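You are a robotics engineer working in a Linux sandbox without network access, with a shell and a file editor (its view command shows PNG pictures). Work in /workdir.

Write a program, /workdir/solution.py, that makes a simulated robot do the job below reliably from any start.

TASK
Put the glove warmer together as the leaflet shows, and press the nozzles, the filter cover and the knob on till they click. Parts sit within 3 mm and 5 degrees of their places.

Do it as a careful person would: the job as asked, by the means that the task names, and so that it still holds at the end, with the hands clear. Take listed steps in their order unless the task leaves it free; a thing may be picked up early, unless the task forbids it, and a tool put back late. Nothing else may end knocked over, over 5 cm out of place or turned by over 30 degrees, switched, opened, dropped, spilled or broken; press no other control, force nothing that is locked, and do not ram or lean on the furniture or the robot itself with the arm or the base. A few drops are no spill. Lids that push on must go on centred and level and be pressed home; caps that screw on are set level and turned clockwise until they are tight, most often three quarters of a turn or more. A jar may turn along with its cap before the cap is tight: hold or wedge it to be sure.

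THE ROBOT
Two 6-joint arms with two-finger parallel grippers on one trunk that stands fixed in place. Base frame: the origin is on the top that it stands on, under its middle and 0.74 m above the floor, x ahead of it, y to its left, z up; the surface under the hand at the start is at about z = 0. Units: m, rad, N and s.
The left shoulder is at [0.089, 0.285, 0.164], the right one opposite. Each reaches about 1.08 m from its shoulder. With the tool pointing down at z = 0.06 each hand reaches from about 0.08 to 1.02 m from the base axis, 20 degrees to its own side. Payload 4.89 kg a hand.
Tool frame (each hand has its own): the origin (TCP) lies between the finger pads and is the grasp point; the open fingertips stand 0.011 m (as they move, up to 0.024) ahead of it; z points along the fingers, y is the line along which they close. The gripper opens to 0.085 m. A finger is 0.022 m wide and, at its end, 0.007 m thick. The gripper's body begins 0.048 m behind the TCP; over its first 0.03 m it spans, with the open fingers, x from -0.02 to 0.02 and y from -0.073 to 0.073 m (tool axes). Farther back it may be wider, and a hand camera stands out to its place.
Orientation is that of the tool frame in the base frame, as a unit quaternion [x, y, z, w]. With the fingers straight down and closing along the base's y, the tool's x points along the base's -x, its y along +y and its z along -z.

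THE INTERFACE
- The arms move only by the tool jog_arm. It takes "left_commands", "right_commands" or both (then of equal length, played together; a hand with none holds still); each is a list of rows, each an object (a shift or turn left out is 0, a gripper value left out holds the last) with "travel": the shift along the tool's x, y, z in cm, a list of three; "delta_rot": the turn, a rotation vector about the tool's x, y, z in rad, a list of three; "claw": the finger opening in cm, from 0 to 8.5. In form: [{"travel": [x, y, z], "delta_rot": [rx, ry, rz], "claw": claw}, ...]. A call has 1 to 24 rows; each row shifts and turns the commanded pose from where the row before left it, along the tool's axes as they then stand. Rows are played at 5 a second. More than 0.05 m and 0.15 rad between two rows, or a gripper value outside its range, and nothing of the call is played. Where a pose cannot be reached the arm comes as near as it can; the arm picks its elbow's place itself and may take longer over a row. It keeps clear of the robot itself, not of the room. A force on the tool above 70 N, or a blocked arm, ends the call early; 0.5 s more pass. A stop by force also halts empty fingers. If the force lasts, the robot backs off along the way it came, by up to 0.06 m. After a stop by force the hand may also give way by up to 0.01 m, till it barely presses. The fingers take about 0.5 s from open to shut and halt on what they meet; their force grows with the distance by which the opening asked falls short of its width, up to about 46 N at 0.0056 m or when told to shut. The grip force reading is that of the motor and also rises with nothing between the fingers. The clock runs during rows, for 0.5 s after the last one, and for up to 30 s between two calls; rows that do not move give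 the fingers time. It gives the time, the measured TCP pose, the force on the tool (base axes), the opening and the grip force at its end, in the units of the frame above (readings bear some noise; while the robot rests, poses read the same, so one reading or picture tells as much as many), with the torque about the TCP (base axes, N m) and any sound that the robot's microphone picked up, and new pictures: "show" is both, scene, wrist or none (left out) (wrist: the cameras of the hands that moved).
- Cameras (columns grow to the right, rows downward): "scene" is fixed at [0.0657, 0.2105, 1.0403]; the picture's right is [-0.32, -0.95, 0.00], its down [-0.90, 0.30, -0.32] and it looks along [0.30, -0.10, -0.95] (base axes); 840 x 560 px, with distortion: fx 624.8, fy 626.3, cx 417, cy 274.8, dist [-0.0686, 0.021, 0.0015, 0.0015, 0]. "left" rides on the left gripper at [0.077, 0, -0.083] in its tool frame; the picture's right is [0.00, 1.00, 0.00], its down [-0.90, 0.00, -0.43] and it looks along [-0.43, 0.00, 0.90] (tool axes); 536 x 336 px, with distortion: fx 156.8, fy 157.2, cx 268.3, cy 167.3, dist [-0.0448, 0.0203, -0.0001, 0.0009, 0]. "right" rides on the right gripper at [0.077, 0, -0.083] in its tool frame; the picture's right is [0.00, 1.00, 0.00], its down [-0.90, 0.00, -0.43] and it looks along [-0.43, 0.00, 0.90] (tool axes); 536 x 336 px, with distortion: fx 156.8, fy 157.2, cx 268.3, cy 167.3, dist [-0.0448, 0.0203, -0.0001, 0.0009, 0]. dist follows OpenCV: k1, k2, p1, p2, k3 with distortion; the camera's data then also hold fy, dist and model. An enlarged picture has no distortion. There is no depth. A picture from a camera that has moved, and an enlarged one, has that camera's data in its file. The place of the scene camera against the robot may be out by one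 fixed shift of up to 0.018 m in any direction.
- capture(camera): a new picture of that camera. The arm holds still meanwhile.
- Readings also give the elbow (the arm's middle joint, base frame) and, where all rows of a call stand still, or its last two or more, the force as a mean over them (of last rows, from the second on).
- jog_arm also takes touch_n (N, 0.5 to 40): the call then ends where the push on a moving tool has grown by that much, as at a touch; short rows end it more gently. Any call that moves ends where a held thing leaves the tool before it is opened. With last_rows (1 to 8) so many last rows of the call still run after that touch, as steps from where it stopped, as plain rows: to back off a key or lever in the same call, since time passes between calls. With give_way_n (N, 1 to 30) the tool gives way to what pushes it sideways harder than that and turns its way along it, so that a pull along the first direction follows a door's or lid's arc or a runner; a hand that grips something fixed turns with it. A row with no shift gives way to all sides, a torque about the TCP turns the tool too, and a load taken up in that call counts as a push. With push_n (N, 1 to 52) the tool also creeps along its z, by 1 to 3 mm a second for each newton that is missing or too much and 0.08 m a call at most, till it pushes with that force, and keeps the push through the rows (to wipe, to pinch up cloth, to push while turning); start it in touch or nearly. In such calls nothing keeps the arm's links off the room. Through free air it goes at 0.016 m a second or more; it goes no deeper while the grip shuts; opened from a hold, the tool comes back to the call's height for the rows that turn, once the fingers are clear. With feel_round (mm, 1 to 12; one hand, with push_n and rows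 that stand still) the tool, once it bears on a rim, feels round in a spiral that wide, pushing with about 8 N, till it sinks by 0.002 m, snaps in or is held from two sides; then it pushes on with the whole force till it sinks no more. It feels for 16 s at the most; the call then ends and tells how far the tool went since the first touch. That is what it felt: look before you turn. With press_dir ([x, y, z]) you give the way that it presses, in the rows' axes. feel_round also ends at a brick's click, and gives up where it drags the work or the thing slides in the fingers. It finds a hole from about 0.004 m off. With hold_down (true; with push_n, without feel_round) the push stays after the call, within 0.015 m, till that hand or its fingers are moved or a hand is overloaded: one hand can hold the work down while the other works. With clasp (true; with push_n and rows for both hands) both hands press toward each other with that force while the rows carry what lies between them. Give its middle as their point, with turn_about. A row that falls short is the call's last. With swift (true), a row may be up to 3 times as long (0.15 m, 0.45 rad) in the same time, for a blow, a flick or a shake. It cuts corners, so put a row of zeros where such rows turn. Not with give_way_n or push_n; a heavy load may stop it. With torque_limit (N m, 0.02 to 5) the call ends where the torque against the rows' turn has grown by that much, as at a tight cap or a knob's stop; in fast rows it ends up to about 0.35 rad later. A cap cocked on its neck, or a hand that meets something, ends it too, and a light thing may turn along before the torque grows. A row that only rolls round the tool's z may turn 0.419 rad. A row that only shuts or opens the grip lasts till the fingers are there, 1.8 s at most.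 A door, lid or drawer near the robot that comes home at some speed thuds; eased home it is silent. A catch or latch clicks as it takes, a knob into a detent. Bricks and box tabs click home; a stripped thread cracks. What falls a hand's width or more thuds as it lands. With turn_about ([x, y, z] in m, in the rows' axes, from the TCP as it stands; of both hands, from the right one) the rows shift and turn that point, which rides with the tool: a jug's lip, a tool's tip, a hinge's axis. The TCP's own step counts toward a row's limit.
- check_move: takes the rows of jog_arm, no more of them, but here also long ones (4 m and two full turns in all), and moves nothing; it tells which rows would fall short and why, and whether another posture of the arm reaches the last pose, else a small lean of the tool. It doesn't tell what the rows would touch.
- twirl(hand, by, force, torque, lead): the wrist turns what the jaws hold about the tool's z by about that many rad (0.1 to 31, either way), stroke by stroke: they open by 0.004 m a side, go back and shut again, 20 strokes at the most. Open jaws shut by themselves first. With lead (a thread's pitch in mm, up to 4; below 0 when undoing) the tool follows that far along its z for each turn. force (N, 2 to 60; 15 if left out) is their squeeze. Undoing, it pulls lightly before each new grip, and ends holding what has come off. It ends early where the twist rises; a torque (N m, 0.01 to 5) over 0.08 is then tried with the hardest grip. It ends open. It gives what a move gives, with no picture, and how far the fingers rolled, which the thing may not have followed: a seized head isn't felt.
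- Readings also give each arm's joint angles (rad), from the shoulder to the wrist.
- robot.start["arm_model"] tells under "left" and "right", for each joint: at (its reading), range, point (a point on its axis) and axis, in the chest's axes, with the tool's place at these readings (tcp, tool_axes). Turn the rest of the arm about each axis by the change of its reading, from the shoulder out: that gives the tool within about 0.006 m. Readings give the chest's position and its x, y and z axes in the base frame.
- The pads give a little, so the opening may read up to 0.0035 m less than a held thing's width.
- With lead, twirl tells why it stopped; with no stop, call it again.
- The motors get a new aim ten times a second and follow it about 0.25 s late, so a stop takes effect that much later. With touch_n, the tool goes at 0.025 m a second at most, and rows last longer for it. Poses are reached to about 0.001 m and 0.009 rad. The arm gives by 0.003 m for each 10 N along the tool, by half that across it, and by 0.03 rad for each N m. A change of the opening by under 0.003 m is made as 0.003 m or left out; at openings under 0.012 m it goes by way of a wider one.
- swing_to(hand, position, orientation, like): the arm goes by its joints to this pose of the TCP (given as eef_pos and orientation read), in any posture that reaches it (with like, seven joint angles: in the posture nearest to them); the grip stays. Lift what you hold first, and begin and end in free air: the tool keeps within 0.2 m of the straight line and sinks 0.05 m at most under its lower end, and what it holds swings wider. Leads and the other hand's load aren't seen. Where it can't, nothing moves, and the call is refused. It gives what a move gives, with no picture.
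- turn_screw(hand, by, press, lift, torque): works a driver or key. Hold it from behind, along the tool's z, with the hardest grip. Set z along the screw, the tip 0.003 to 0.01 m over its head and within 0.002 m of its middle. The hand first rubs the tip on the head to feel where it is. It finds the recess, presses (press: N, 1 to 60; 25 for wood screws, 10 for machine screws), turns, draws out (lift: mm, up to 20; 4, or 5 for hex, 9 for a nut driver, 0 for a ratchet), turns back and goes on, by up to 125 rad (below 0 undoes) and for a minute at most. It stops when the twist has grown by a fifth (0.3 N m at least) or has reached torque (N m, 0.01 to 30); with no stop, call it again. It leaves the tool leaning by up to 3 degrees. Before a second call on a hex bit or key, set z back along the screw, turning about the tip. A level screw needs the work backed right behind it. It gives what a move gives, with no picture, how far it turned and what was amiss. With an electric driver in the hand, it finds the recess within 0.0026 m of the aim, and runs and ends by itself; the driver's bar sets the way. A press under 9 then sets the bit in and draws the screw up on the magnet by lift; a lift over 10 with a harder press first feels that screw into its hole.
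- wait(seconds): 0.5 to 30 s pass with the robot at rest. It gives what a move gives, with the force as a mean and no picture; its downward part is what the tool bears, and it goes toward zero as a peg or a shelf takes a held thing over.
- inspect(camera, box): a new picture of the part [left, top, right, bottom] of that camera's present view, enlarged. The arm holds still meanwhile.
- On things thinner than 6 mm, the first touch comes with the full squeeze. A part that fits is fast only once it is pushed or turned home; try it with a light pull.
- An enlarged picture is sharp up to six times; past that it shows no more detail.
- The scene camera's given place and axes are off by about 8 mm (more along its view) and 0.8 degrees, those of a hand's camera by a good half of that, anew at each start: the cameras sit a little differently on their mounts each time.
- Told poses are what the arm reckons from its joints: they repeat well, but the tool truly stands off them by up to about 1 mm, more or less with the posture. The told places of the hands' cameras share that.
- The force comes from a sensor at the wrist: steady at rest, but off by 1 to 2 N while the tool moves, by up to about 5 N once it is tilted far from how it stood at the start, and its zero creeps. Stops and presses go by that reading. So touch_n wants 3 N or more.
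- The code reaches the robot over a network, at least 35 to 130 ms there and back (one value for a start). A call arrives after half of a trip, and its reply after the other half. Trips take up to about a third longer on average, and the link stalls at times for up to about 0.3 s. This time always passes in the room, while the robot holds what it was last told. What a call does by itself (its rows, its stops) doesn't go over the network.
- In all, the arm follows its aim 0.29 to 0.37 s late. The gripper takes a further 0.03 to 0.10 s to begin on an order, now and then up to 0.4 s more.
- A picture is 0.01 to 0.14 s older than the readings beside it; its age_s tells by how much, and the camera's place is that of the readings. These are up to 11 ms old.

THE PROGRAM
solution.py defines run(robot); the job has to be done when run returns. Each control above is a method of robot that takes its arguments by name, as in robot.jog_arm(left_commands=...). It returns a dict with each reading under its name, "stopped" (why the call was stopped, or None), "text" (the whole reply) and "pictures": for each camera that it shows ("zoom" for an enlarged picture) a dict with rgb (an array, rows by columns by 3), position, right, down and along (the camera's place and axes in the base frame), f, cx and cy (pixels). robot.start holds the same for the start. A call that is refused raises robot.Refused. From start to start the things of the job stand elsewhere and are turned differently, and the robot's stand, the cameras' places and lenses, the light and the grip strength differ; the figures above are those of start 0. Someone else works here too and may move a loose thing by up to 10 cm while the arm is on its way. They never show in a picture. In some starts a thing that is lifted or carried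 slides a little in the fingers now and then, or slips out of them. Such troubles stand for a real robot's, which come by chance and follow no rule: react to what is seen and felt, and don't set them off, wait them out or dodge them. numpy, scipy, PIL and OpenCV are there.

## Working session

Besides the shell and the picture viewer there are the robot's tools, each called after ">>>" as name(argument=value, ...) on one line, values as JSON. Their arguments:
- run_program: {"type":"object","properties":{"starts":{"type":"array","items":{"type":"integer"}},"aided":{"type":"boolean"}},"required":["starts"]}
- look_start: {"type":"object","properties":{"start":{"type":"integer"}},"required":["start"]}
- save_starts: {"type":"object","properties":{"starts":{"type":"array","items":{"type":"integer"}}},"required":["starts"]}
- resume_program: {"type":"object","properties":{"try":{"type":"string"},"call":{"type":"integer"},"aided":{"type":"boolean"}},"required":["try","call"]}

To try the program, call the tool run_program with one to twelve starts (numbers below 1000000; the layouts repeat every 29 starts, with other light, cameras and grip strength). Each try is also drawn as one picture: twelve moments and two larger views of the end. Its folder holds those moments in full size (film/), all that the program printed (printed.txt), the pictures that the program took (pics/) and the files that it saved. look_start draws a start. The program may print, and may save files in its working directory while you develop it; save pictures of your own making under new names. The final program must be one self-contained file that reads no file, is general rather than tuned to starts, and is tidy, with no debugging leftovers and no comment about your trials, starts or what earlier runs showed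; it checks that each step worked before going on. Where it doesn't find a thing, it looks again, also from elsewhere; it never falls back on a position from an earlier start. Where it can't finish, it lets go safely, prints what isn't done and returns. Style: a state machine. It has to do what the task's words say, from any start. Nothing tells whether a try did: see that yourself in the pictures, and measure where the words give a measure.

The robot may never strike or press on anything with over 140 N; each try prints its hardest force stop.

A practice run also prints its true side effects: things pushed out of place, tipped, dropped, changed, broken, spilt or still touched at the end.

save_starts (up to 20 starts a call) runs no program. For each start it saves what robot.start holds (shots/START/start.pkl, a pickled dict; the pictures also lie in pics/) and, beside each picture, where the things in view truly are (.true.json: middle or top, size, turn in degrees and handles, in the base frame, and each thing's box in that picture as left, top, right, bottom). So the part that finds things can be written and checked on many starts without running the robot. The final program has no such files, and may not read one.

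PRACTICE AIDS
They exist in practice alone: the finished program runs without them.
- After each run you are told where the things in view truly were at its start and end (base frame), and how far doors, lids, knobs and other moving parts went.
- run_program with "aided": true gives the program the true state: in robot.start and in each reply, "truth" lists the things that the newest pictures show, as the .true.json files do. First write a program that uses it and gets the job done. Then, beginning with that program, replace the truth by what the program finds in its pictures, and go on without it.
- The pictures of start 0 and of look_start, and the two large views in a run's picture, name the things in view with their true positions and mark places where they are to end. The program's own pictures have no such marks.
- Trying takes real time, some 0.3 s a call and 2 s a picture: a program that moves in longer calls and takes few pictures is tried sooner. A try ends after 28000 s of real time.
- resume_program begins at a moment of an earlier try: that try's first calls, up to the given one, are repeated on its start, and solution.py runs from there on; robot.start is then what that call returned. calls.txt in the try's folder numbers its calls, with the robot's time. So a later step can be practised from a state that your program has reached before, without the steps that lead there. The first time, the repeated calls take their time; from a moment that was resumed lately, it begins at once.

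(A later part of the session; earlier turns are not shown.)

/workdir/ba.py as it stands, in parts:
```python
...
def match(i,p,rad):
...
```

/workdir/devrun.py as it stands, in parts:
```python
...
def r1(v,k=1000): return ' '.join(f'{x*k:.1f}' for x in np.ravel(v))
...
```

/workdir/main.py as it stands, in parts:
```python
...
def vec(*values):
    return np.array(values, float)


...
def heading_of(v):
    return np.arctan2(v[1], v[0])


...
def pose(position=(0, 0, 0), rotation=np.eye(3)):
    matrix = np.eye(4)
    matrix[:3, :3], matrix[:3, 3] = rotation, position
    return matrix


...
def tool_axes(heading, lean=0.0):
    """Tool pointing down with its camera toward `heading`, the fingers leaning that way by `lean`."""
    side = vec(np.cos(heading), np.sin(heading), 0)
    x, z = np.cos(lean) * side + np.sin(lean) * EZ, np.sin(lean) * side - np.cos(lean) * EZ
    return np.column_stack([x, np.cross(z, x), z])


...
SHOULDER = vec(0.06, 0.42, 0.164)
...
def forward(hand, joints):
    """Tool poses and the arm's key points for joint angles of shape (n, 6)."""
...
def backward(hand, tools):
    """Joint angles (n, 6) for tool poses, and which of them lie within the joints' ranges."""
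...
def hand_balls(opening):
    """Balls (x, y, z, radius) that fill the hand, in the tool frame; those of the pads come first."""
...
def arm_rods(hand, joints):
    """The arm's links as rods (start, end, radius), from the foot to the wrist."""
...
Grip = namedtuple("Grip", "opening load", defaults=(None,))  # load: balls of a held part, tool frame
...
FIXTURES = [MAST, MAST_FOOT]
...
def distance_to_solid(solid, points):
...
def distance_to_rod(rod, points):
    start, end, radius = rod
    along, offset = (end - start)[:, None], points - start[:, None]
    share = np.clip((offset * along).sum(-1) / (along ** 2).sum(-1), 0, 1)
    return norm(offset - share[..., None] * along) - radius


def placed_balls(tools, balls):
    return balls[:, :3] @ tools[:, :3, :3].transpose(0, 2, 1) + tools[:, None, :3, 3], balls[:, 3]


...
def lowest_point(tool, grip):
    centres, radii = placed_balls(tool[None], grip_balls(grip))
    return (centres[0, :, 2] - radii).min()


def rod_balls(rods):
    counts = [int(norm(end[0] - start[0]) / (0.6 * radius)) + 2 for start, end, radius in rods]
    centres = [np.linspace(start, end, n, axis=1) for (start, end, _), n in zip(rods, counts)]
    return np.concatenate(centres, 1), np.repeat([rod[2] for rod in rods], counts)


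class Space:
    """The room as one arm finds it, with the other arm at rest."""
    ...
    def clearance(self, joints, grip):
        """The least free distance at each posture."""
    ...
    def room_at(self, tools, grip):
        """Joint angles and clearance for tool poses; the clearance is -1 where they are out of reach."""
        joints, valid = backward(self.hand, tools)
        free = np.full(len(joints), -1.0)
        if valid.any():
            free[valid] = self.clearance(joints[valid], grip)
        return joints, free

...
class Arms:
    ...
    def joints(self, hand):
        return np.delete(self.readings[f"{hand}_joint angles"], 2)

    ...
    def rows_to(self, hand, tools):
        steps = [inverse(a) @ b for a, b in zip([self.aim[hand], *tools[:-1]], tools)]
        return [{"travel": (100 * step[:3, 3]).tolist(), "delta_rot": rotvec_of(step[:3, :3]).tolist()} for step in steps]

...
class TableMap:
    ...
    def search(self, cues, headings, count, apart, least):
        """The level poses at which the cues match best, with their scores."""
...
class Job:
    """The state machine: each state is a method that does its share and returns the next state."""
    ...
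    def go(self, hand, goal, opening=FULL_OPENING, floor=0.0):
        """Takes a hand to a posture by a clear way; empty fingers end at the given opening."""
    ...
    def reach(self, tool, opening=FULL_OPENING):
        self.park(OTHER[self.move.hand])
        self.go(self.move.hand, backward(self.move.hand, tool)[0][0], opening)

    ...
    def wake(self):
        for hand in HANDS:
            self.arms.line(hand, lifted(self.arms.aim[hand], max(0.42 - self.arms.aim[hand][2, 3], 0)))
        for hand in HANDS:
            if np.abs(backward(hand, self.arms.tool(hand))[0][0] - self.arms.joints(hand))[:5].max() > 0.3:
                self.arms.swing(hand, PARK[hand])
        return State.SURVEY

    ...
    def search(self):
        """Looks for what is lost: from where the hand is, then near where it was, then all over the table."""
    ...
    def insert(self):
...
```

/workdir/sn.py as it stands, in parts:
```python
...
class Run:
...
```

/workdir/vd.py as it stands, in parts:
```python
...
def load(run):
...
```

```bash
cd /workdir; cat > w/a3.py <<'E'
import sys; sys.path.insert(0,'/workdir')
from sn import *
def show(name,hand,a,b):
    R=Run(name); print(name)
    for i in range(a,b+1):
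        n,kw,r=R.log[i]
        if n=='inspect': print(i,'inspect'); continue
        rows=kw.get(hand+'_commands',[]); 
        print(i,n,len(rows),{k:v for k,v in kw.items() if 'commands' not in k},[x['claw'] for x in rows if 'claw' in x],'t',r['time'],'p',r1(r[hand+'_eef_pos']),'F',r[hand+'_force'],'gap',r[hand+'_finger_gap'],r[hand+'_finger_force'],r['stopped'] or '', r['text'].split('\n')[0][:200] if '-v' in sys.argv else '')
show(sys.argv[1],sys.argv[2],int(sys.argv[3]),int(sys.argv[4]))
E
python3 w/a3.py 020_start42 left 60 112 -v | cut -c1-330; python3 w/a3.py 020_start34 left 71 92 | cut -c1-250
```

```text
020_start42
60 wait 0 {'seconds': 0.5} [] t 110.8 p 82.8 292.0 97.5 F [0.1, -0.5, 1.4] gap 0.0644 0.0  time: 110.8
61 inspect
62 jog_arm 2 {} [] t 112.2 p 82.3 299.1 96.3 F [-0.1, -0.3, 0.8] gap 0.0644 0.1  time: 112.2
63 jog_arm 13 {'touch_n': 7} [] t 113.5 p 82.0 299.6 88.4 F [-0.1, -0.4, 0.9] gap 0.0644 0.0  time: 113.5
64 jog_arm 4 {} [] t 114.4 p 82.0 299.6 88.4 F [-0.2, 0.1, 0.7] gap 0.0644 0.0  time: 114.4
65 jog_arm 4 {} [] t 115.3 p 82.0 299.6 88.4 F [-0.3, 0.0, 1.1] gap 0.0644 0.0  time: 115.3
66 jog_arm 4 {} [] t 116.3 p 82.0 299.6 88.4 F [-0.3, -0.3, 1.1] gap 0.0644 0.0  time: 116.3
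67 jog_arm 2 {} [0] t 117.8 p 82.0 299.6 88.3 F [-0.2, -0.2, 1.1] gap 0.0 34.0  time: 117.8
68 jog_arm 2 {} [6.4] t 119.3 p 82.0 299.6 88.3 F [-0.2, 0.1, 0.9] gap 0.0644 0.1  time: 119.3
69 wait 0 {'seconds': 0.5} [] t 120.5 p 82.0 299.6 88.3 F [-0.6, -0.2, 1.2] gap 0.0644 0.1  time: 120.5
70 jog_arm 4 {} [] t 122.0 p 81.3 299.6 148.0 F [-0.1, 0.0, 0.7] gap 0.0644 0.0  time: 122.0
71 jog_arm 24 {} [] t 127.9 p 94.1 242.2 194.8 F [-0.4, 0.1, 0.6] gap 0.0644 0.1  time: 127.9
72 jog_arm 5 {} [] t 129.6 p 82.7 299.6 96.2 F [-0.4, -0.3, 0.9] gap 0.0644 0.1  time: 129.6
73 wait 0 {'seconds': 0.5} [] t 130.8 p 82.8 299.5 96.3 F [0.1, -0.5, 1.2] gap 0.0644 0.1  time: 130.8
74 inspect
75 wait 0 {'seconds': 0.5} [] t 132.1 p 82.8 299.5 96.3 F [0.0, -0.4, 1.0] gap 0.0644 0.0  time: 132.1
76 inspect
77 jog_arm 2 {} [] t 133.4 p 82.2 300.4 96.5 F [-0.1, -0.6, 1.4] gap 0.0644 0.0  time: 133.4
78 jog_arm 13 {'touch_n': 7} [] t 135.0 p 82.3 300.2 83.2 F [-0.4, -0.3, 1.3] gap 0.0644 0.3  time: 135.0
79 jog_arm 4 {} [] t 135.9 p 82.3 300.2 83.2 F [-0.2, 0.0, 1.2] gap 0.0644 0.1  time: 135.9
80 jog_arm 4 {} [] t 136.8 p 82.3 300.2 83.2 F [-0.1, -0.2, 1.0] gap 0.0644 0.1  time: 136.8
81 jog_arm 4 {} [] t 137.7 p 82.3 300.2 83.3 F [0.0, -0.2, 1.2] gap 0.0644 0.1  time: 137.7
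82 jog_arm 2 {} [0] t 139.5 p 82.3 300.2 83.2 F [-0.3, 0.2, 1.4] gap 0.0 32.6  time: 139.5
83 jog_arm 2 {} [6.4] t 141.0 p 82.3 300.2 83.2 F [0.1, -0.1, 1.1] gap 0.0644 0.1  time: 141.0
84 wait 0 {'seconds': 0.5} [] t 142.1 p 82.3 300.2 83.2 F [0.2, 0.0, 1.3] gap 0.0644 0.0  time: 142.1
85 jog_arm 4 {} [] t 143.6 p 82.1 300.1 143.2 F [-0.2, -0.1, 0.6] gap 0.0644 0.1  time: 143.6
86 jog_arm 3 {} [] t 145.3 p 82.5 300.2 96.9 F [-0.1, 0.3, 0.6] gap 0.0644 0.0  time: 145.3
87 wait 0 {'seconds': 0.5} [] t 146.4 p 82.5 300.2 96.9 F [-0.3, -0.1, 1.0] gap 0.0644 0.1  time: 146.4
88 inspect
89 wait 0 {'seconds': 0.5} [] t 147.8 p 82.5 300.2 96.9 F [-0.1, -0.1, 1.0] gap 0.0644 0.0  time: 147.8
90 inspect
91 jog_arm 2 {} [] t 149.1 p 82.4 300.2 96.9 F [0.0, -0.2, 1.4] gap 0.0644 0.0  time: 149.1
92 jog_arm 13 {'touch_n': 7} [] t 150.7 p 82.4 300.4 83.3 F [-0.3, 0.1, 1.6] gap 0.0644 0.1  time: 150.7
93 jog_arm 4 {} [] t 151.6 p 82.4 300.4 83.4 F [-0.2, 0.0, 1.8] gap 0.0644 0.1  time: 151.6
94 jog_arm 4 {} [] t 152.5 p 82.4 300.4 83.4 F [-0.6, 0.1, 1.2] gap 0.0644 0.0  time: 152.5
95 jog_arm 4 {} [] t 153.4 p 82.4 300.4 83.4 F [0.0, 0.0, 1.7] gap 0.0644 0.1  time: 153.4
96 jog_arm 2 {} [0] t 154.9 p 82.4 300.4 83.4 F [-0.3, 0.0, 1.0] gap 0.0 36.9  time: 154.9
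97 jog_arm 2 {} [6.4] t 156.5 p 82.4 300.4 83.3 F [-0.3, -0.1, 1.5] gap 0.0644 0.1  time: 156.5
98 wait 0 {'seconds': 0.5} [] t 157.6 p 82.4 300.4 83.3 F [-0.1, 0.0, 1.0] gap 0.0644 0.1  time: 157.6
99 jog_arm 4 {} [] t 159.1 p 82.3 300.6 143.0 F [-0.3, -0.2, 0.8] gap 0.0644 0.1  time: 159.1
100 jog_arm 3 {} [] t 160.8 p 82.4 300.7 97.5 F [-0.3, 0.1, 1.6] gap 0.0644 0.0  time: 160.8
101 wait 0 {'seconds': 0.5} [] t 161.9 p 82.4 300.7 97.6 F [-0.4, 0.0, 1.5] gap 0.0644 0.0  time: 161.9
102 inspect
103 wait 0 {'seconds': 0.5} [] t 163.3 p 82.4 300.7 97.6 F [-0.1, -0.2, 1.7] gap 0.0644 0.1  time: 163.3
104 inspect
105 jog_arm 2 {} [] t 164.6 p 82.7 299.6 96.7 F [-0.1, 0.2, 1.6] gap 0.0644 0.1  time: 164.6
106 jog_arm 13 {'touch_n': 7} [] t 167.9 p 82.6 299.9 39.0 F [0.0, -0.2, 1.2] gap 0.0644 0.1  time: 167.9
107 jog_arm 2 {} [0] t 169.9 p 82.6 299.8 39.1 F [0.1, -0.2, 1.0] gap 0.0456 45.3  time: 169.9
108 jog_arm 6 {} [] t 170.8 p 82.9 299.6 41.2 F [-0.2, -0.3, 0.8] gap 0.0456 45.1  time: 170.8
109 jog_arm 7 {} [] t 171.8 p 82.8 299.7 41.1 F [-0.3, -0.4, 0.6] gap 0.0456 45.6  time: 171.8
110 wait 0 {'seconds': 0.5} [] t 172.9 p 82.8 299.7 41.1 F [-0.1, -0.2, 0.7] gap 0.0456 46.0  time: 172.9
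111 jog_arm 5 {} [] t 173.8 p 82.8 299.7 42.1 F [0.0, 0.1, 0.9] gap 0.0456 45.1  time: 173.8
112 jog_arm 8 {} [] t 176.2 p 231.0 218.2 136.4 F [-0.3, 0.2, 0.6] gap 0.0456 45.7  time: 176.2
020_start34
71 jog_arm 2 {} [] t 125.3 p 233.9 244.7 126.2 F [0.3, 0.8, 0.3] gap 0.0455 40.5  
72 jog_arm 6 {'touch_n': 7} [] t 127.2 p 233.8 244.9 109.7 F [0.3, 0.5, -0.1] gap 0.0455 41.0  
73 jog_arm 12 {'touch_n': 4} [] t 129.1 p 234.0 244.8 102.3 F [0.4, 0.7, -3.0] gap 0.0455 40.5 stopped in row 6 (left hand): the force on the tool changed by as much as was asked; the commanded pose now lies on the row's line, as far along as the too
74 jog_arm 8 {'touch_n': 7} [] t 131.0 p 234.1 244.7 95.4 F [0.5, -0.4, -3.7] gap 0.0455 41.1 stopped in row 7 (left hand): the force on the tool changed by as much as was asked; the commanded pose now lies on the row's line, as far along as the tool
75 wait 0 {'seconds': 0.5} [] t 132.0 p 234.1 244.7 95.5 F [0.5, -0.2, -4.4] gap 0.0455 41.0  
76 inspect
77 jog_arm 2 {} [5.6000000000000005] t 133.9 p 234.1 244.7 95.5 F [1.0, 0.5, 0.5] gap 0.0562 0.0  
78 jog_arm 3 {} [] t 135.3 p 233.9 244.7 121.0 F [0.1, 0.9, 0.0] gap 0.0562 0.0  
79 wait 0 {'seconds': 0.5} [] t 136.3 p 233.9 244.7 120.9 F [-0.1, 0.8, 0.2] gap 0.0562 0.1  
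80 inspect
81 jog_arm 17 {} [] t 141.5 p 343.9 486.9 96.7 F [0.2, 0.4, -0.2] gap 0.0562 0.0  
82 jog_arm 2 {} [7.3999999999999995] t 142.8 p 343.9 486.9 96.7 F [0.3, 0.2, 0.0] gap 0.0744 0.0  
83 wait 0 {'seconds': 0.5} [] t 143.9 p 343.9 486.9 96.7 F [0.2, 0.0, 0.3] gap 0.0744 0.0  
84 inspect
85 wait 0 {'seconds': 0.5} [] t 145.2 p 343.9 486.9 96.7 F [0.2, 0.2, 0.0] gap 0.0744 0.1  
86 inspect
87 jog_arm 2 {} [] t 146.5 p 343.3 487.7 95.6 F [0.8, 0.5, 0.3] gap 0.0744 0.1  
88 jog_arm 16 {'touch_n': 7} [] t 150.4 p 343.3 487.9 25.5 F [0.4, 0.4, 0.4] gap 0.0744 0.1  
89 jog_arm 2 {} [0] t 152.4 p 343.4 487.9 25.7 F [0.4, 0.2, 0.4] gap 0.0559 41.0  
90 jog_arm 7 {} [] t 154.5 p 343.5 488.0 95.8 F [0.3, 0.0, -0.5] gap 0.0559 41.0  
91 jog_arm 16 {} [] t 158.8 p 215.2 223.2 138.8 F [0.1, 1.1, 0.4] gap 0.0559 40.9  
92 wait 0 {'seconds': 0.5} [] t 159.8 p 215.3 223.3 138.9 F [0.2, 1.1, 0.5] gap 0.0559 40.2  
```

```bash
cd /workdir; cat > w/a4.py <<'E'
import sys; sys.path.insert(0,'/workdir')
from sn import *
R=Run(sys.argv[1]); last={}
for i,(n,kw,r) in enumerate(R.log):
    if int(sys.argv[2])<=i<=int(sys.argv[3]):
      for t in r.get('truth') or []:
        if r.get('pictures') and re.search(sys.argv[4],t['name']): 
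            s=f"{t['name']} {t['centre']} tilt {t['tilt']} yaw {t['yaw']} {t.get('foot_top_z')}"
            if s not in last: print(i,s); last[s]=1
E
python3 w/a4.py 020_start34 50 135 'filter|base|tube'; python3 - <<'E'
import pickle
L=pickle.load(open('/workdir/runs/020_start42/log.pkl','rb'))
for i in (63,78,108,109): print(L[i][2]['text'][:1500]); print({k:v for k,v in L[i][2].items() if k not in('text','truth','pictures') and not k.startswith(('left','right'))})
E
```

```text
50 warmer base [0.276, 0.152, 0.04] tilt 0 yaw -88.0 [0.0, 0.079]
50 short tube [0.176, 0.38, 0.056] tilt 0 yaw -87.0 [0.006, 0.105]
50 long tube [0.374, 0.389, 0.083] tilt 0 yaw -87.0 [0.006, 0.16]
50 long tube [0.308, 0.386, 0.083] tilt 0 yaw -87.0 [0.006, 0.16]
50 short tube [0.242, 0.383, 0.056] tilt 0 yaw -87.0 [0.006, 0.105]
50 air filter [0.204, 0.513, 0.014] tilt 0 yaw -69.0 [0.0, 0.028]
50 filter cover [0.343, 0.489, 0.01] tilt 0 yaw -109.0 [0.0, 0.02]
50 tube holder [0.275, 0.385, 0.011] tilt 0 yaw -87.0 [0.0, 0.022]
68 air filter [0.21, 0.201, 0.111] tilt 0 yaw -167.0 [0.097, 0.126]
76 air filter [0.237, 0.25, 0.071] tilt 0 yaw -167.0 [0.057, 0.085]
94 filter cover [0.215, 0.223, 0.127] tilt 3 yaw 170.0 [0.114, 0.139]
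101 filter cover [0.236, 0.25, 0.081] tilt 2 yaw 170.0 [0.07, 0.092]
111 warmer base [0.275, 0.152, 0.04] tilt 0 yaw -87.0 [0.0, 0.079]
111 air filter [0.236, 0.25, 0.071] tilt 0 yaw -167.0 [0.057, 0.085]
111 filter cover [0.235, 0.25, 0.079] tilt 0 yaw 170.0 [0.069, 0.089]
time: 113.5
left_eef_pos: [0.082, 0.2996, 0.0884]
left_orientation: [0.72, 0.605, 0.262, -0.219]
left_force: [-0.1, -0.4, 0.9]
left_torque: [-0.01, -0.01, -0.02]
left_finger_gap: 0.0644
left_finger_force: 0.0
left_joint angles: [1.079, -0.398, 0.0, 2.587, 1.607, 1.979, -0.543]
left_elbow: [-0.0241, 0.562, 0.5561]
left hand out of reach, approached as far as the arm can: row 3 (row 3: the arm would meet the robot's body; short by 0.005 m and 0.0 rad)
right_eef_pos: [0.4502, -0.4997, 0.3494]
right_orientation: [0.0, 1.0, 0.002, 0.001]
right_force: [-0.1, -1.3, 0.0]
right_torque: [0.17, -0.01, -0.03]
right_finger_gap: 0.0853
right_finger_force: 0.1
right_joint angles: [-0.546, -0.278, 0.0, 1.801, 1.522, 1.567, -0.546]
right_elbow: [-0.0361, -0.3531, 0.5729]
left joints allow a turn about the tool's z of: [2.443, 0.0]
chest position: [0.0001, -0.0, 0.164]
chest axes: [[1.0, 0.0, 0.0], [0.0, 1.0, 0.0], [0.0, 0.0, 1.0]]
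{'stopped': None, 'time': 113.5, 'chest position': [0.0001, -0.0, 0.164], 'chest axes': [[1.0, 0.0, 0.0], [0.0, 1.0, 0.0], [0.0, 0.0, 1.0]]}
time: 135.0
left_eef_pos: [0.0823, 0.3002, 0.0832]
left_orientation: [0.665, -0.665, -0.239, -0.244]
left_force: [-0.4, -0.3, 1.3]
left_torque: [-0.05, -0.07, -0.08]
left_finger_gap: 0.0644
left_finger_force: 0.3
left_joint angles: [0.988, -0.375, 0.0, 2.585, 1.602, 1.937, 2.674]
left_elbow: [-0.0319, 0.5459, 0.5589]
left hand out of reach, approached as far as the arm can: row 4 (row 4: the arm would meet the robot's body; short by 0.005 m and 0.0 rad)
right_eef_pos: [0.4502, -0.4996, 0.3494]
right_orientation: [0.0, 1.0, 0.002, 0.001]
right_force: [-0.4, -0.8, 0.3]
right_torque: [0.12, -0.05, -0.03]
right_finger_gap: 0.0853
right_finger_force: 0.1
right_joint angles: [-0.546, -0.278, 0.0, 1.801, 1.522, 1.567, -0.546]
right_elbow: [-0.0361, -0.3531, 0.5729]
left joints allow a turn about the tool's z of: [0.0, -0.349]
chest position: [0.0001, -0.0, 0.164]
chest axes: [[1.0, 0.0, 0.0], [0.0, 1.0, 0.0], [0.0, 0.0, 1.0]]
{'stopped': None, 'time': 135.0, 'chest position': [0.0001, -0.0, 0.164], 'chest axes': [[1.0, 0.0, 0.0], [0.0, 1.0, 0.0], [0.0, 0.0, 1.0]]}
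time: 170.8
left_eef_pos: [0.0829, 0.2996, 0.0412]
left_orientation: [0.664, -0.664, -0.24, -0.244]
left_force: [-0.2, -0.3, 0.8]
left_torque: [-0.02, -0.03, -0.05]
left_finger_gap: 0.0456
left_finger_force: 45.1
left_joint angles: [0.988, -0.234, 0.0, 2.653, 1.808, 1.937, 2.676]
left_elbow: [-0.0001, 0.4989, 0.577]
left hand out of reach, approached as far as the arm can: row 1 (row 1: the arm would meet the robot's body; short by 0.009 m and 0.0 rad)
right_eef_pos: [0.4502, -0.4996, 0.3494]
right_orientation: [0.0, 1.0, 0.002, 0.001]
right_force: [-0.2, -0.5, 0.1]
right_torque: [0.07, -0.02, -0.03]
right_finger_gap: 0.0853
right_finger_force: 0.0
right_joint angles: [-0.546, -0.278, 0.0, 1.801, 1.522, 1.567, -0.546]
right_elbow: [-0.0361, -0.3531, 0.5729]
left joints allow a turn about the tool's z of: [0.0, -0.175]
chest position: [0.0001, -0.0, 0.164]
chest axes: [[1.0, 0.0, 0.0], [0.0, 1.0, 0.0], [0.0, 0.0, 1.0]]
{'stopped': None, 'time': 170.8, 'chest position': [0.0001, -0.0, 0.164], 'chest axes': [[1.0, 0.0, 0.0], [0.0, 1.0, 0.0], [0.0, 0.0, 1.0]]}
time: 171.8
left_eef_pos: [0.0828, 0.2997, 0.0411]
left_orientation: [0.664, -0.664, -0.24, -0.244]
left_force: [-0.3, -0.4, 0.6]
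left_torque: [0.01, -0.04, -0.05]
left_finger_gap: 0.0456
left_finger_force: 45.6
left_joint angles: [0.988, -0.234, 0.0, 2.653, 1.808, 1.937, 2.676]
left_elbow: [-0.0001, 0.4989, 0.577]
left hand out of reach, approached as far as the arm can: row 1 (row 1: the arm would meet the robot's body; short by 0.025 m and 0.0 rad)
right_eef_pos: [0.4502, -0.4996, 0.3494]
right_orientation: [0.0, 1.0, 0.002, 0.001]
right_force: [-0.3, -0.8, 0.2]
right_torque: [0.1, -0.02, -0.03]
right_finger_gap: 0.0853
right_finger_force: 0.0
right_joint angles: [-0.546, -0.278, 0.0, 1.801, 1.522, 1.567, -0.546]
right_elbow: [-0.0361, -0.3531, 0.5729]
left joints allow a turn about the tool's z of: [0.0, -0.175]
chest position: [0.0001, -0.0, 0.164]
chest axes: [[1.0, 0.0, 0.0], [0.0, 1.0, 0.0], [0.0, 0.0, 1.0]]
{'stopped': None, 'time': 171.8, 'chest position': [0.0001, -0.0, 0.164], 'chest axes': [[1.0, 0.0, 0.0], [0.0, 1.0, 0.0], [0.0, 0.0, 1.0]]}
```

```bash
cd /workdir; cat > w/a5.py <<'E'
import sys; sys.path.insert(0,'/workdir')
from sn import *
np.set_printoptions(precision=3,suppress=True,linewidth=200)
def pairs(hand,q,op):
    tools,rods=arm_rods(hand,q); hb,hr=placed_balls(tools,hand_balls(op))
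    out={}
    for i,rod in enumerate(rods):
        P,r=rod_balls([rod]); out[f'rod{i}-mast']=(distance_to_solid(MAST,P)-r).min()+MAST.margin
        if i<5: out[f'hand-rod{i}']=(distance_to_rod(rod,hb)-hr).min()
        for j in range(i-1): out[f'rod{i}-rod{j}']=(distance_to_rod(rods[j],P)-r).min()
    out['hand-mast']=(distance_to_solid(MAST,hb)-hr).min()+MAST.margin
    return {k:round(v*1000) for k,v in sorted(out.items(),key=lambda kv:kv[1]) if v<.09 and k not in('rod2-rod0','rod4-rod2','rod7-rod5')},rods
for d in sorted(glob.glob('/workdir/runs/*/log.pkl')):
    L=pickle.load(open(d,'rb'))
    for i,(n,kw,r) in enumerate(L):
        m=re.search(r'(left|right) hand out of reach.*',r.get('text',''))
        if m:
            h=m.group(1); q=np.delete(r[h+'_joint angles'],2); p,rods=pairs(h,q,r[h+'_finger_gap']); print(d.split('/')[-2],i,m.group(0)[55:170],q,p, rods[5][0],rods[7][0])
E
python3 w/a5.py | cut -c1-420
```

```text
020_start42 63 n: row 3 (row 3: the arm would meet the robot's body; short by 0.005 m and 0.0 rad) [ 1.079 -0.398  2.587  1.607  1.979 -0.543] {'hand-rod0': 28, 'hand-rod1': 38, 'rod6-rod4': 43, 'hand-rod2': 54, 'hand-rod4': 61, 'rod7-mast': 70, 'rod7-rod4': 71, 'rod6-mast': 85} [[0.145 0.29  0.329]] [[0.052 0.131 0.293]]
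020_start42 64 n: row 1 (row 1: the arm would meet the robot's body; short by 0.025 m and 0.0 rad) [ 1.079 -0.398  2.587  1.607  1.979 -0.543] {'hand-rod0': 28, 'hand-rod1': 38, 'rod6-rod4': 43, 'hand-rod2': 54, 'hand-rod4': 61, 'rod7-mast': 70, 'rod7-rod4': 71, 'rod6-mast': 85} [[0.145 0.29  0.329]] [[0.052 0.131 0.293]]
020_start42 65 n: row 1 (row 1: the arm would meet the robot's body; short by 0.025 m and 0.0 rad) [ 1.079 -0.398  2.587  1.607  1.979 -0.543] {'hand-rod0': 28, 'hand-rod1': 38, 'rod6-rod4': 43, 'hand-rod2': 54, 'hand-rod4': 61, 'rod7-mast': 70, 'rod7-rod4': 71, 'rod6-mast': 85} [[0.145 0.29  0.329]] [[0.052 0.131 0.293]]
020_start42 66 n: row 1 (row 1: the arm would meet the robot's body; short by 0.025 m and 0.0 rad) [ 1.079 -0.398  2.587  1.607  1.979 -0.543] {'hand-rod0': 28, 'hand-rod1': 38, 'rod6-rod4': 43, 'hand-rod2': 54, 'hand-rod4': 61, 'rod7-mast': 70, 'rod7-rod4': 71, 'rod6-mast': 85} [[0.145 0.29  0.329]] [[0.052 0.131 0.293]]
020_start42 78 n: row 4 (row 4: the arm would meet the robot's body; short by 0.005 m and 0.0 rad) [ 0.988 -0.375  2.585  1.602  1.937  2.674] {'hand-rod0': 34, 'hand-rod1': 40, 'rod6-rod4': 43, 'hand-rod2': 54, 'rod7-rod4': 72, 'hand-rod4': 74, 'rod7-mast': 84} [[0.158 0.294 0.326]] [[0.081 0.129 0.288]]
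020_start42 79 n: row 1 (row 1: the arm would meet the robot's body; short by 0.022 m and 0.0 rad) [ 0.988 -0.377  2.585  1.602  1.937  2.674] {'hand-rod0': 34, 'hand-rod1': 40, 'rod6-rod4': 43, 'hand-rod2': 54, 'rod7-rod4': 72, 'hand-rod4': 74, 'rod7-mast': 84} [[0.158 0.295 0.326]] [[0.08  0.129 0.288]]
020_start42 80 n: row 1 (row 1: the arm would meet the robot's body; short by 0.022 m and 0.0 rad) [ 0.988 -0.377  2.585  1.602  1.937  2.674] {'hand-rod0': 34, 'hand-rod1': 40, 'rod6-rod4': 43, 'hand-rod2': 54, 'rod7-rod4': 72, 'hand-rod4': 74, 'rod7-mast': 84} [[0.158 0.295 0.326]] [[0.08  0.129 0.288]]
020_start42 81 n: row 1 (row 1: the arm would meet the robot's body; short by 0.022 m and 0.0 rad) [ 0.988 -0.377  2.585  1.602  1.937  2.674] {'hand-rod0': 34, 'hand-rod1': 40, 'rod6-rod4': 43, 'hand-rod2': 54, 'rod7-rod4': 72, 'hand-rod4': 74, 'rod7-mast': 84} [[0.158 0.295 0.326]] [[0.08  0.129 0.288]]
020_start42 92 n: row 4 (row 4: the arm would meet the robot's body; short by 0.005 m and 0.0 rad) [ 0.981 -0.372  2.583  1.599  1.934  2.665] {'hand-rod0': 34, 'hand-rod1': 39, 'rod6-rod4': 43, 'hand-rod2': 54, 'rod7-rod4': 72, 'hand-rod4': 74, 'rod7-mast': 85} [[0.16  0.294 0.326]] [[0.083 0.128 0.287]]
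020_start42 93 n: row 1 (row 1: the arm would meet the robot's body; short by 0.022 m and 0.0 rad) [ 0.981 -0.372  2.583  1.599  1.934  2.665] {'hand-rod0': 34, 'hand-rod1': 39, 'rod6-rod4': 43, 'hand-rod2': 54, 'rod7-rod4': 72, 'hand-rod4': 74, 'rod7-mast': 85} [[0.16  0.294 0.326]] [[0.083 0.128 0.287]]
020_start42 94 n: row 1 (row 1: the arm would meet the robot's body; short by 0.022 m and 0.0 rad) [ 0.981 -0.372  2.583  1.599  1.934  2.665] {'hand-rod0': 34, 'hand-rod1': 39, 'rod6-rod4': 43, 'hand-rod2': 54, 'rod7-rod4': 72, 'hand-rod4': 74, 'rod7-mast': 85} [[0.16  0.294 0.326]] [[0.083 0.128 0.287]]
020_start42 95 n: row 1 (row 1: the arm would meet the robot's body; short by 0.022 m and 0.0 rad) [ 0.981 -0.372  2.583  1.599  1.934  2.665] {'hand-rod0': 34, 'hand-rod1': 39, 'rod6-rod4': 43, 'hand-rod2': 54, 'rod7-rod4': 72, 'hand-rod4': 74, 'rod7-mast': 85} [[0.16  0.294 0.326]] [[0.083 0.128 0.287]]
020_start42 108 n: row 1 (row 1: the arm would meet the robot's body; short by 0.009 m and 0.0 rad) [ 0.988 -0.234  2.653  1.808  1.937  2.676] {'hand-rod0': 32, 'rod6-rod4': 43, 'hand-rod1': 58, 'rod7-rod4': 72, 'hand-rod4': 74, 'hand-rod2': 76, 'rod4-rod0': 77, 'rod5-rod0': 79, 'rod7-mast': 83} [[0.159 0.293 0.283]] [[0.082 0.128 0.245]]
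020_start42 109 n: row 1 (row 1: the arm would meet the robot's body; short by 0.025 m and 0.0 rad) [ 0.988 -0.234  2.653  1.808  1.937  2.676] {'hand-rod0': 32, 'rod6-rod4': 43, 'hand-rod1': 58, 'rod7-rod4': 72, 'hand-rod4': 74, 'hand-rod2': 76, 'rod4-rod0': 77, 'rod5-rod0': 79, 'rod7-mast': 83} [[0.159 0.293 0.283]] [[0.082 0.128 0.245]]
020_start42 111 n: row 1 (row 1: the arm would meet the robot's body; short by 0.014 m and 0.0 rad) [ 0.988 -0.237  2.651  1.803  1.937  2.676] {'hand-rod0': 32, 'rod6-rod4': 43, 'hand-rod1': 58, 'rod7-rod4': 72, 'hand-rod4': 74, 'hand-rod2': 75, 'rod4-rod0': 77, 'rod5-rod0': 80, 'rod7-mast': 83} [[0.159 0.293 0.284]] [[0.082 0.127 0.246]]
```

```bash
cd /workdir; cat > w/a6.py <<'E'
import sys; sys.path.insert(0,'/workdir')
import glob,re,pickle,numpy as np
for d in sorted(glob.glob('/workdir/runs/0[12]*/log.txt')):
    if d<'/workdir/runs/013': continue
    L=pickle.load(open(d.replace('.txt','.pkl'),'rb')); kind=None; out=[]
    for l in open(d):
        m=re.search(r'== (.*?) (left|right)',l)
        if m: kind,h=m.groups()
        m=re.match(r'insert \[(\d+)-(\d+)\].*off \S+ \S+ (\S+) .*RELEASE',l)
        if m:
            T=[r for n,kw,r in L[int(m[1]):int(m[2])+1] if kw.get('touch_n') and r['stopped']]
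            out.append(f"{kind[:2]}:{m[3]}({','.join(str(r[h+'_force'][2]) for r in T)})")
    print(d.split('/')[-2],' '.join(out))
E
python3 w/a6.py
```

```text
016_start17 
016_start4 ai:-0.4(1.3)
017_start17 ai:0.4(-0.2,0.8)
017_start4 ai:0.1(0.9) dr:0.0(0.6) lo:2.0(0.3) lo:1.7(0.9) sh:2.0(-0.2,0.8) sh:1.8(-0.3,0.7)
018_start0 ai:0.3(0.3)
018_start17 ai:0.3(-0.3,1.3)
018_start4 ai:0.1(0.8)
018_start9 ai:0.6(-1.1)
019_start0 ai:0.2(-0.2) te:-0.6(1.2) dr:-0.7(0.0) lo:2.2(0.3) lo:1.7(0.9) sh:1.3(0.4,1.0) sh:1.6(1.2)
019_start17 ai:-0.2(0.3) dr:0.4(1.7,1.7) lo:1.6(0.2,1.5) lo:1.2(1.4) sh:1.1(1.1) sh:1.3(1.2) sh:1.2(0.1,0.6)
020_start30 ai:0.1(1.3) dr:-0.1(4.2) lo:0.0(0.5) lo:0.2(0.7) sh:-0.3(0.8) sh:0.1(1.5)
020_start31 ai:0.2(0.3) dr:0.7(0.1) lo:0.1(0.1) lo:-0.1(0.1) sh:0.1(0.4) sh:-0.1(0.5)
020_start32 ai:-0.3(-3.8,-1.6) dr:0.5(2.1) lo:-0.1(0.6) lo:-0.2(0.8) sh:-0.0(0.5) sh:0.1(-0.1)
020_start34 ai:1.9(-3.0,-3.7) dr:0.6(1.9) lo:-0.0(0.8) lo:-0.1(0.6) sh:0.3(0.5)
020_start36 ai:1.0(-2.0,-3.8) dr:-0.2(0.3) lo:-0.1(-0.1) lo:-0.0(-0.1) sh:-0.2(0.3) sh:-0.1(1.0)
020_start37 ai:0.3(1.3) dr:5.1(0.9) dr:0.1(0.8) lo:0.3(1.1) lo:0.4(0.4) sh:0.3(1.1) sh:0.2(0.6)
020_start39 ai:0.0(1.8) dr:-0.5(3.1) lo:-0.1(0.6) lo:0.1(0.8) sh:0.1(0.6) sh:0.2(0.3)
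020_start40 ai:-0.0(1.4) dr:0.6(1.6) lo:0.5(0.5) lo:0.0(1.9) sh:-0.1(1.3) sh:0.2(1.4)
020_start41 ai:0.2(1.6,1.9) dr:0.4(1.9) lo:-0.0(0.7) lo:0.1(0.9) sh:0.5(0.8) sh:0.0(0.2)
020_start42 ai:0.4(1.9) dr:-0.3(0.8) lo:0.1(0.4) lo:0.1(0.4) sh:-0.1(0.7) sh:0.2(-0.2)
```

```bash
cd /workdir; cp solution.py w/stub.py; cat > solution.py <<'E'
import sys,re,pickle
sys.path.insert(0,'/workdir')
from main import *
def run(robot):
    job=Job(robot); job.wake(); a=job.arms; out=[]; rng=np.random.default_rng(1)
    job.go('left',backward('left',pose((.36,.36,.36),tool_axes(np.radians(150))))[0][0],.064)
    sp=Space('left',FIXTURES,a.joints('right'))
    n=0
    while n<260:
        az=np.radians(rng.uniform(-100,70)); z=rng.uniform(.01,.13); ax=tool_axes(rng.uniform(0,2*np.pi),np.radians(rng.uniform(-45,55)))
        T=np.array([pose(SHOULDER*(1,1,0)+vec(r*np.cos(az),r*np.sin(az),z),ax) for r in np.linspace(.21,.09,16)])
        q,free=sp.room_at(T,Grip(.064))
        k=int(np.cumprod(free>-.03).sum())
        if k<5 or free[0]<.015 or free[:k].min()>.014 or lowest_point(T[0],Grip(.064))<0: continue
        way=list(forward('left',np.linspace(a.joints('left'),q[0],8))[0][1:-1])
        r=robot.check_move(left_commands=a.rows_to('left',way+list(T[:k]))); n+=1
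        out.append((q[:k],T[:k],r['text']))
    print(out[0][2],out[1][2],out[2][2]); pickle.dump(out,open('probe.pkl','wb'))
E
```

```text
(no output)
```

>>> run_program(starts=[42], aided=true)

```text
start 42: the program ran to its end; ended at 39 s after 264 calls; force stops 0; side effects: none; picture: runs/021_start42/film.png
truly, at the start (base frame, m): warmer base middle [0.273, 0.105, 0.04], turned -93.0 degrees; short tube middle [0.197, 0.344, 0.056], turned -97.0 degrees; long tube middle [0.393, 0.319, 0.083], turned -97.0 degrees; long tube middle [0.328, 0.327, 0.083], turned -98.0 degrees; short tube middle [0.262, 0.335, 0.056], turned -97.0 degrees; drip tray middle [0.353, -0.153, 0.01], turned -100.0 degrees; nozzle middle [0.155, -0.091, 0.03], turned -70.0 degrees; nozzle middle [0.258, -0.204, 0.03], turned -94.0 degrees; nozzle middle [0.243, -0.135, 0.024], turned -66.0 degrees; filter cover middle [0.355, 0.452, 0.01], turned -56.0 degrees; timer knob middle [0.441, -0.236, 0.01], turned -87.0 degrees; leaflet middle [0.532, 0.039, 0.133], turned -98.0 degrees; leaflet middle [0.801, 0.1, 0.133], turned 90.0 degrees; tube holder middle [0.295, 0.331, 0.011], turned -97.0 degrees; wing nut middle [0.97, -0.275, 0.013], turned 90.0 degrees; wing nut middle [0.97, -0.205, 0.013], turned 90.0 degrees
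truly, at the end (base frame, m): warmer base middle [0.273, 0.105, 0.04], turned -93.0 degrees; short tube middle [0.197, 0.344, 0.056], turned -97.0 degrees; long tube middle [0.393, 0.319, 0.083], turned -97.0 degrees; long tube middle [0.328, 0.327, 0.083], turned -98.0 degrees; short tube middle [0.262, 0.335, 0.056], turned -97.0 degrees; drip tray middle [0.353, -0.153, 0.01], turned -100.0 degrees; nozzle middle [0.141, -0.227, 0.024], turned -103.0 degrees; nozzle middle [0.155, -0.091, 0.03], turned -70.0 degrees; nozzle middle [0.258, -0.204, 0.03], turned -94.0 degrees; nozzle middle [0.243, -0.135, 0.024], turned -66.0 degrees; filter cover middle [0.355, 0.452, 0.01], turned -56.0 degrees; timer knob middle [0.441, -0.236, 0.01], turned -87.0 degrees; tube holder middle [0.295, 0.331, 0.011], turned -97.0 degrees
left hand would fall short: row 17, 18, 19, 20, 21 (row 17: the arm would meet the robot's body; short by 0.009 m and 0.0 rad; no clear posture reaches the last pose from here) left hand would fall short: row 17, 18, 19, 20, 21 (row 17: the arm would meet the robot's body; short by 0.003 m and 0.0 rad; no clear posture reaches the last pose from here; it does with the tool turned by [0.279, 0.227, -0.384] rad about the base axes) left hand would fall short: row 13, 14, 15 (row 13: the arm would meet the robot's body; short by 0.005 m and 0.0 rad; no clear posture reaches the last pose from here; it does with the tool turned by [0.175, 0.192, 0.0] rad about the base axes)
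```

```bash
cd /workdir; cp w/stub.py solution.py; cat > w/a7.py <<'E'
import sys; sys.path.insert(0,'/workdir')
from sn import *
np.set_printoptions(precision=3,suppress=True,linewidth=200)
P=pickle.load(open('runs/021_start42/probe.pkl','rb')); sp=Space('left',FIXTURES,PARK['right'])
def pairs(q,op=.064):
    tools,rods=arm_rods('left',q); hb,hr=placed_balls(tools,hand_balls(op)); out={}
    for i in (0,1,2,4): out[f'h{i}']=(distance_to_rod(rods[i],hb)-hr).min()
    W,r=rod_balls(rods[5:]); 
    for i in (0,1,2): out[f'w{i}']=(distance_to_rod(rods[i],W)-r).min()
    out['mast']=min((distance_to_solid(MAST,W)-r).min(),(distance_to_solid(MAST,hb)-hr).min())+.03
    return out,(distance_to_rod(rods[0],hb)-hr).argmin()
rows=[];ok=[]
for q,T,text in P:
    m=re.search(r'row (\d+): (.*?);',text)
    k=int(m[1])-7 if m else len(q)
    if k<0: continue
    ok+= [(x,) for x in q[:k]]
    if m:
        p,b=pairs(q[k]); rows.append((sp.clearance(q[k:k+1],Grip(.064))[0],q[k],T[k],m[2],p,b))
print(len(rows),len(P),np.percentile([r[0] for r in rows],[0,10,25,50,75,90,100])*1000)
for c,q,T,why,p,b in sorted(rows,key=lambda r:-r[0])[:45]:
    print(f'{c*1000:4.0f}',q,T[:3,3],f'h {np.degrees(heading_of(T[:3,0])):4.0f} l {np.degrees(np.arcsin(T[2,0])):3.0f}',why[-12:],{k:round(v*1000) for k,v in p.items() if v<.06},b)
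E
python3 w/a7.py
```

```text
215 260 [-29.205 -18.12  -14.147  -4.922  -0.043   5.411  16.577]
  17 [ 1.653 -0.081  2.421  1.72   2.141 -0.646] [0.04  0.211 0.091] h   38 l  47 robot's body {'h4': 39, 'mast': 57} 2
  12 [-1.892 -0.018  2.512  1.555  1.708 -0.1  ] [0.126 0.541 0.054] h  -81 l  54 robot's body {'h0': 34, 'h1': 38, 'h2': 53} 3
  11 [-0.604 -0.328  2.593  1.678  2.002 -0.561] [0.182 0.464 0.077] h  175 l  41 robot's body {'h0': 33, 'h1': 46, 'h4': 57} 2
  11 [ 0.733 -0.022  2.5    1.543  1.79  -0.159] [0.081 0.292 0.059] h  123 l  55 robot's body {'h0': 33, 'h1': 46} 3
  10 [-0.136 -0.051  2.609  1.856  2.13  -0.559] [0.197 0.433 0.04 ] h  144 l  50 robot's body {'h0': 32, 'h4': 42} 2
  10 [ 0.372 -0.241  2.644  1.74   1.822  2.834] [0.124 0.316 0.041] h  -44 l -40 robot's body {'h0': 32, 'h1': 45} 0
   9 [ 0.293 -0.259  2.635  1.796  2.018  2.559] [0.173 0.355 0.055] h  -58 l -41 robot's body {'h0': 31, 'h1': 58} 1
   9 [ 0.475 -0.267  2.649  1.822  2.018  2.537] [0.159 0.336 0.052] h  -69 l -40 robot's body {'h0': 31, 'h1': 58} 1
   9 [ 1.053  0.013  2.588  1.821  2.174 -0.52 ] [0.131 0.302 0.041] h   75 l  54 robot's body {'h0': 31, 'h4': 38, 'mast': 53} 2
   9 [ 0.877 -0.02   2.601  1.836  2.169 -0.549] [0.15  0.315 0.042] h   85 l  53 robot's body {'h0': 31, 'h4': 38} 2
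   9 [ 0.358 -0.046  2.506  1.529  1.768 -0.145] [0.121 0.305 0.062] h  145 l  54 robot's body {'h0': 31, 'h1': 41, 'h2': 59} 3
   8 [-1.563 -0.227  2.531  1.496  1.898 -0.298] [0.117 0.519 0.085] h -116 l  49 robot's body {'h0': 30, 'h1': 39, 'h2': 53} 3
   8 [-1.471 -0.04   2.509  1.534  1.761 -0.138] [0.157 0.506 0.06 ] h -109 l  54 robot's body {'h0': 30, 'h1': 40, 'h2': 57} 3
   7 [ 0.34   0.021  2.554  1.735  2.081 -0.413] [0.176 0.362 0.043] h  124 l  54 robot's body {'h0': 29, 'h4': 53} 2
   7 [ 0.515 -0.371  2.655  1.806  2.151  2.329] [0.179 0.351 0.078] h  -84 l -42 robot's body {'h0': 29, 'h1': 46} 1
   7 [ 0.028 -0.166  2.544  1.56   1.949 -0.333] [0.164 0.372 0.073] h  150 l  51 robot's body {'h0': 29, 'h1': 42} 2
   7 [-1.591 -0.191  2.563  1.576  1.888 -0.297] [0.116 0.519 0.067] h -114 l  48 robot's body {'h0': 29, 'h1': 31} 3
   6 [ 0.516 -0.035  2.569  1.741  2.09  -0.455] [0.166 0.344 0.048] h  112 l  52 robot's body {'h0': 28, 'h4': 50} 2
   6 [-0.582 -0.009  2.571  1.757  2.094 -0.448] [0.175 0.48  0.044] h  175 l  53 robot's body {'h0': 28, 'h4': 50} 2
   6 [ 0.562 -0.39   2.616  1.666  1.979  2.577] [0.138 0.326 0.077] h  -71 l -39 robot's body {'h0': 28, 'h1': 40, 'h2': 56} 1
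   6 [-0.552 -0.307  2.502  1.394  1.409  0.155] [0.225 0.319 0.102] h -136 l  47 robot's body {'h1': 28, 'h2': 39} 16
   5 [-0.981 -0.557  2.577  1.529  1.817  2.713] [0.181 0.467 0.101] h   28 l -31 robot's body {'h0': 45, 'h1': 27, 'h2': 39} 0
   5 [-0.93  -0.306  2.498  1.389  1.73  -0.152] [0.189 0.434 0.103] h -139 l  47 robot's body {'h0': 27, 'h1': 27, 'h2': 38} 3
   5 [ 0.087 -0.126  2.51   1.473  1.732 -0.124] [0.14  0.318 0.076] h  163 l  53 robot's body {'h0': 27, 'h1': 34, 'h2': 49} 3
   5 [-0.113 -0.341  2.583  1.569  1.912 -0.397] [0.166 0.379 0.08 ] h  157 l  43 robot's body {'h0': 28, 'h1': 27, 'h2': 50} 26
   5 [ 0.468 -0.42   2.494  1.374  1.654 -0.099] [0.09  0.277 0.114] h  146 l  40 robot's body {'h0': 40, 'h1': 27, 'h2': 38} 3
   4 [ 0.346 -0.308  2.589  1.594  1.915 -0.391] [0.138 0.336 0.074] h  131 l  43 robot's body {'h0': 28, 'h1': 26, 'h2': 54} 26
   4 [-0.621 -0.14   2.567  1.625  1.971 -0.36 ] [0.17  0.45  0.062] h -175 l  50 robot's body {'h0': 26, 'h1': 41} 2
   4 [ 0.855 -0.301  2.591  1.675  2.088  2.531] [0.134 0.313 0.082] h  -94 l -45 robot's body {'h0': 26, 'h1': 49} 1
   4 [-0.588 -0.368  2.604  1.68   2.077 -0.663] [0.176 0.478 0.086] h  167 l  42 robot's body {'h0': 26, 'h1': 44, 'h4': 46} 2
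   3 [ 0.324 -0.548  2.643  1.598  1.803  2.741] [0.124 0.316 0.076] h  -45 l -31 robot's body {'h0': 33, 'h1': 25, 'h2': 36} 0
   3 [-0.874 -0.208  2.635  1.784  2.018  2.618] [0.159 0.492 0.049] h   11 l -44 robot's body {'h0': 25, 'h1': 59} 1
   3 [-0.324 -0.487  2.543  1.475  1.868  2.721] [0.179 0.393 0.108] h  -11 l -37 robot's body {'h0': 40, 'h1': 25, 'h2': 39} 0
   3 [ 0.49  -0.84   2.585  1.578  1.716  2.431] [0.127 0.272 0.127] h  -69 l -13 robot's body {'h1': 25, 'h2': 36} 24
   3 [-0.838 -0.405  2.597  1.543  1.84   2.804] [0.172 0.44  0.08 ] h   24 l -40 robot's body {'h0': 25, 'h1': 30, 'h2': 42} 0
   3 [-1.41  -0.303  2.459  1.342  1.424  0.137] [0.242 0.486 0.116] h  -88 l  47 robot's body {'h1': 25, 'h2': 36} 16
   2 [-1.385 -0.283  2.592  1.656  2.027  2.619] [0.109 0.532 0.075] h   40 l -45 robot's body {'h0': 24, 'h1': 48} 1
   2 [-1.574 -0.279  2.554  1.523  1.806 -0.244] [0.137 0.514 0.079] h -109 l  45 robot's body {'h0': 28, 'h1': 24, 'h2': 49} 3
   2 [ 0.511 -0.381  2.573  1.502  1.925  2.743] [0.117 0.331 0.092] h  -59 l -44 robot's body {'h0': 24, 'h1': 24, 'h2': 40} 1
   2 [ 0.141 -0.374  2.512  1.376  1.622 -0.054] [0.123 0.288 0.105] h  168 l  44 robot's body {'h0': 37, 'h1': 24, 'h2': 32} 3
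   1 [-1.423 -0.182  2.524  1.444  1.697 -0.1  ] [0.174 0.482 0.081] h -108 l  52 robot's body {'h0': 23, 'h1': 24, 'h2': 38} 3
   1 [-0.513 -0.565  2.535  1.449  1.799 -0.376] [0.189 0.402 0.116] h -176 l  32 robot's body {'h0': 33, 'h1': 23, 'h2': 34} 26
   1 [ 0.652 -0.305  2.486  1.368  1.789 -0.202] [0.083 0.3   0.11 ] h  126 l  48 robot's body {'h0': 25, 'h1': 23, 'h2': 36} 3
   1 [-0.32  -0.422  2.518  1.385  1.671 -0.115] [0.174 0.342 0.107] h -170 l  41 robot's body {'h0': 32, 'h1': 23, 'h2': 34} 3
   1 [-0.005 -0.577  2.532  1.424  1.719 -0.246] [0.157 0.322 0.116] h  164 l  31 robot's body {'h0': 40, 'h1': 23, 'h2': 36} 3
```

```bash
cd /workdir; cat >> w/a7.py <<'E'
print('----')
Q=np.array([r[1] for r in rows]); OK=np.array([o[0] for o in ok]); cb=sp.clearance(Q,Grip(.064)); co=sp.clearance(OK,Grip(.064))
def d(q,a,i):
    tools,rods=arm_rods('left',q); return distance_to_rod(rods[i],(tools[:,:3,3]+a*tools[:,:3,2])[:,None])[:,0]
for a in (-.02,-.01,0,.01,.02,.03):
    do=np.minimum(d(OK,a,0),d(OK,a,1)); db=np.minimum(d(Q,a,0),d(Q,a,1))
    print(a,'ok min',np.percentile(do,[0,1,2,5])*1000,'bad (c>3mm)',np.sort(db[cb>.003])[::-1][:14]*1000)
print(np.percentile(co,[0,1,5,10,20,30])*1000)
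E
python3 w/a7.py | sed -n '/----/,$p'
```

```text
----
-0.02 ok min [44.271 53.789 57.887 64.192] bad (c>3mm) [152.226  83.24   81.769  81.731  81.448  78.219  77.104  76.545  76.377  76.306  75.688  75.616  73.961  73.722]
-0.01 ok min [40.379 50.746 53.26  59.901] bad (c>3mm) [147.05   76.544  75.783  75.776  75.618  74.011  69.518  69.226  69.136  69.099  68.781  68.747  67.955  67.829]
0 ok min [37.353 46.    50.007 54.   ] bad (c>3mm) [142.     70.058  70.039  70.011  70.     70.     62.006  62.     62.     62.     62.     62.     62.     62.   ]
0.01 ok min [30.152 39.811 46.461 50.697] bad (c>3mm) [137.085  66.203  64.852  64.817  64.782  63.631  56.874  56.863  56.547  56.402  56.245  56.104  55.595  55.528]
0.02 ok min [22.354 34.7   40.259 48.187] bad (c>3mm) [132.314  62.64   60.265  60.143  60.091  57.477  51.903  51.731  51.262  51.133  50.652  50.276  49.55   49.38 ]
0.03 ok min [14.619 30.268 33.825 42.875] bad (c>3mm) [127.699  59.329  56.316  56.1    56.031  51.771  47.108  46.873  46.602  46.497  46.166  45.618  44.526  44.301]
[-28.17  -12.983  -3.94    3.106  11.453  17.732]
```

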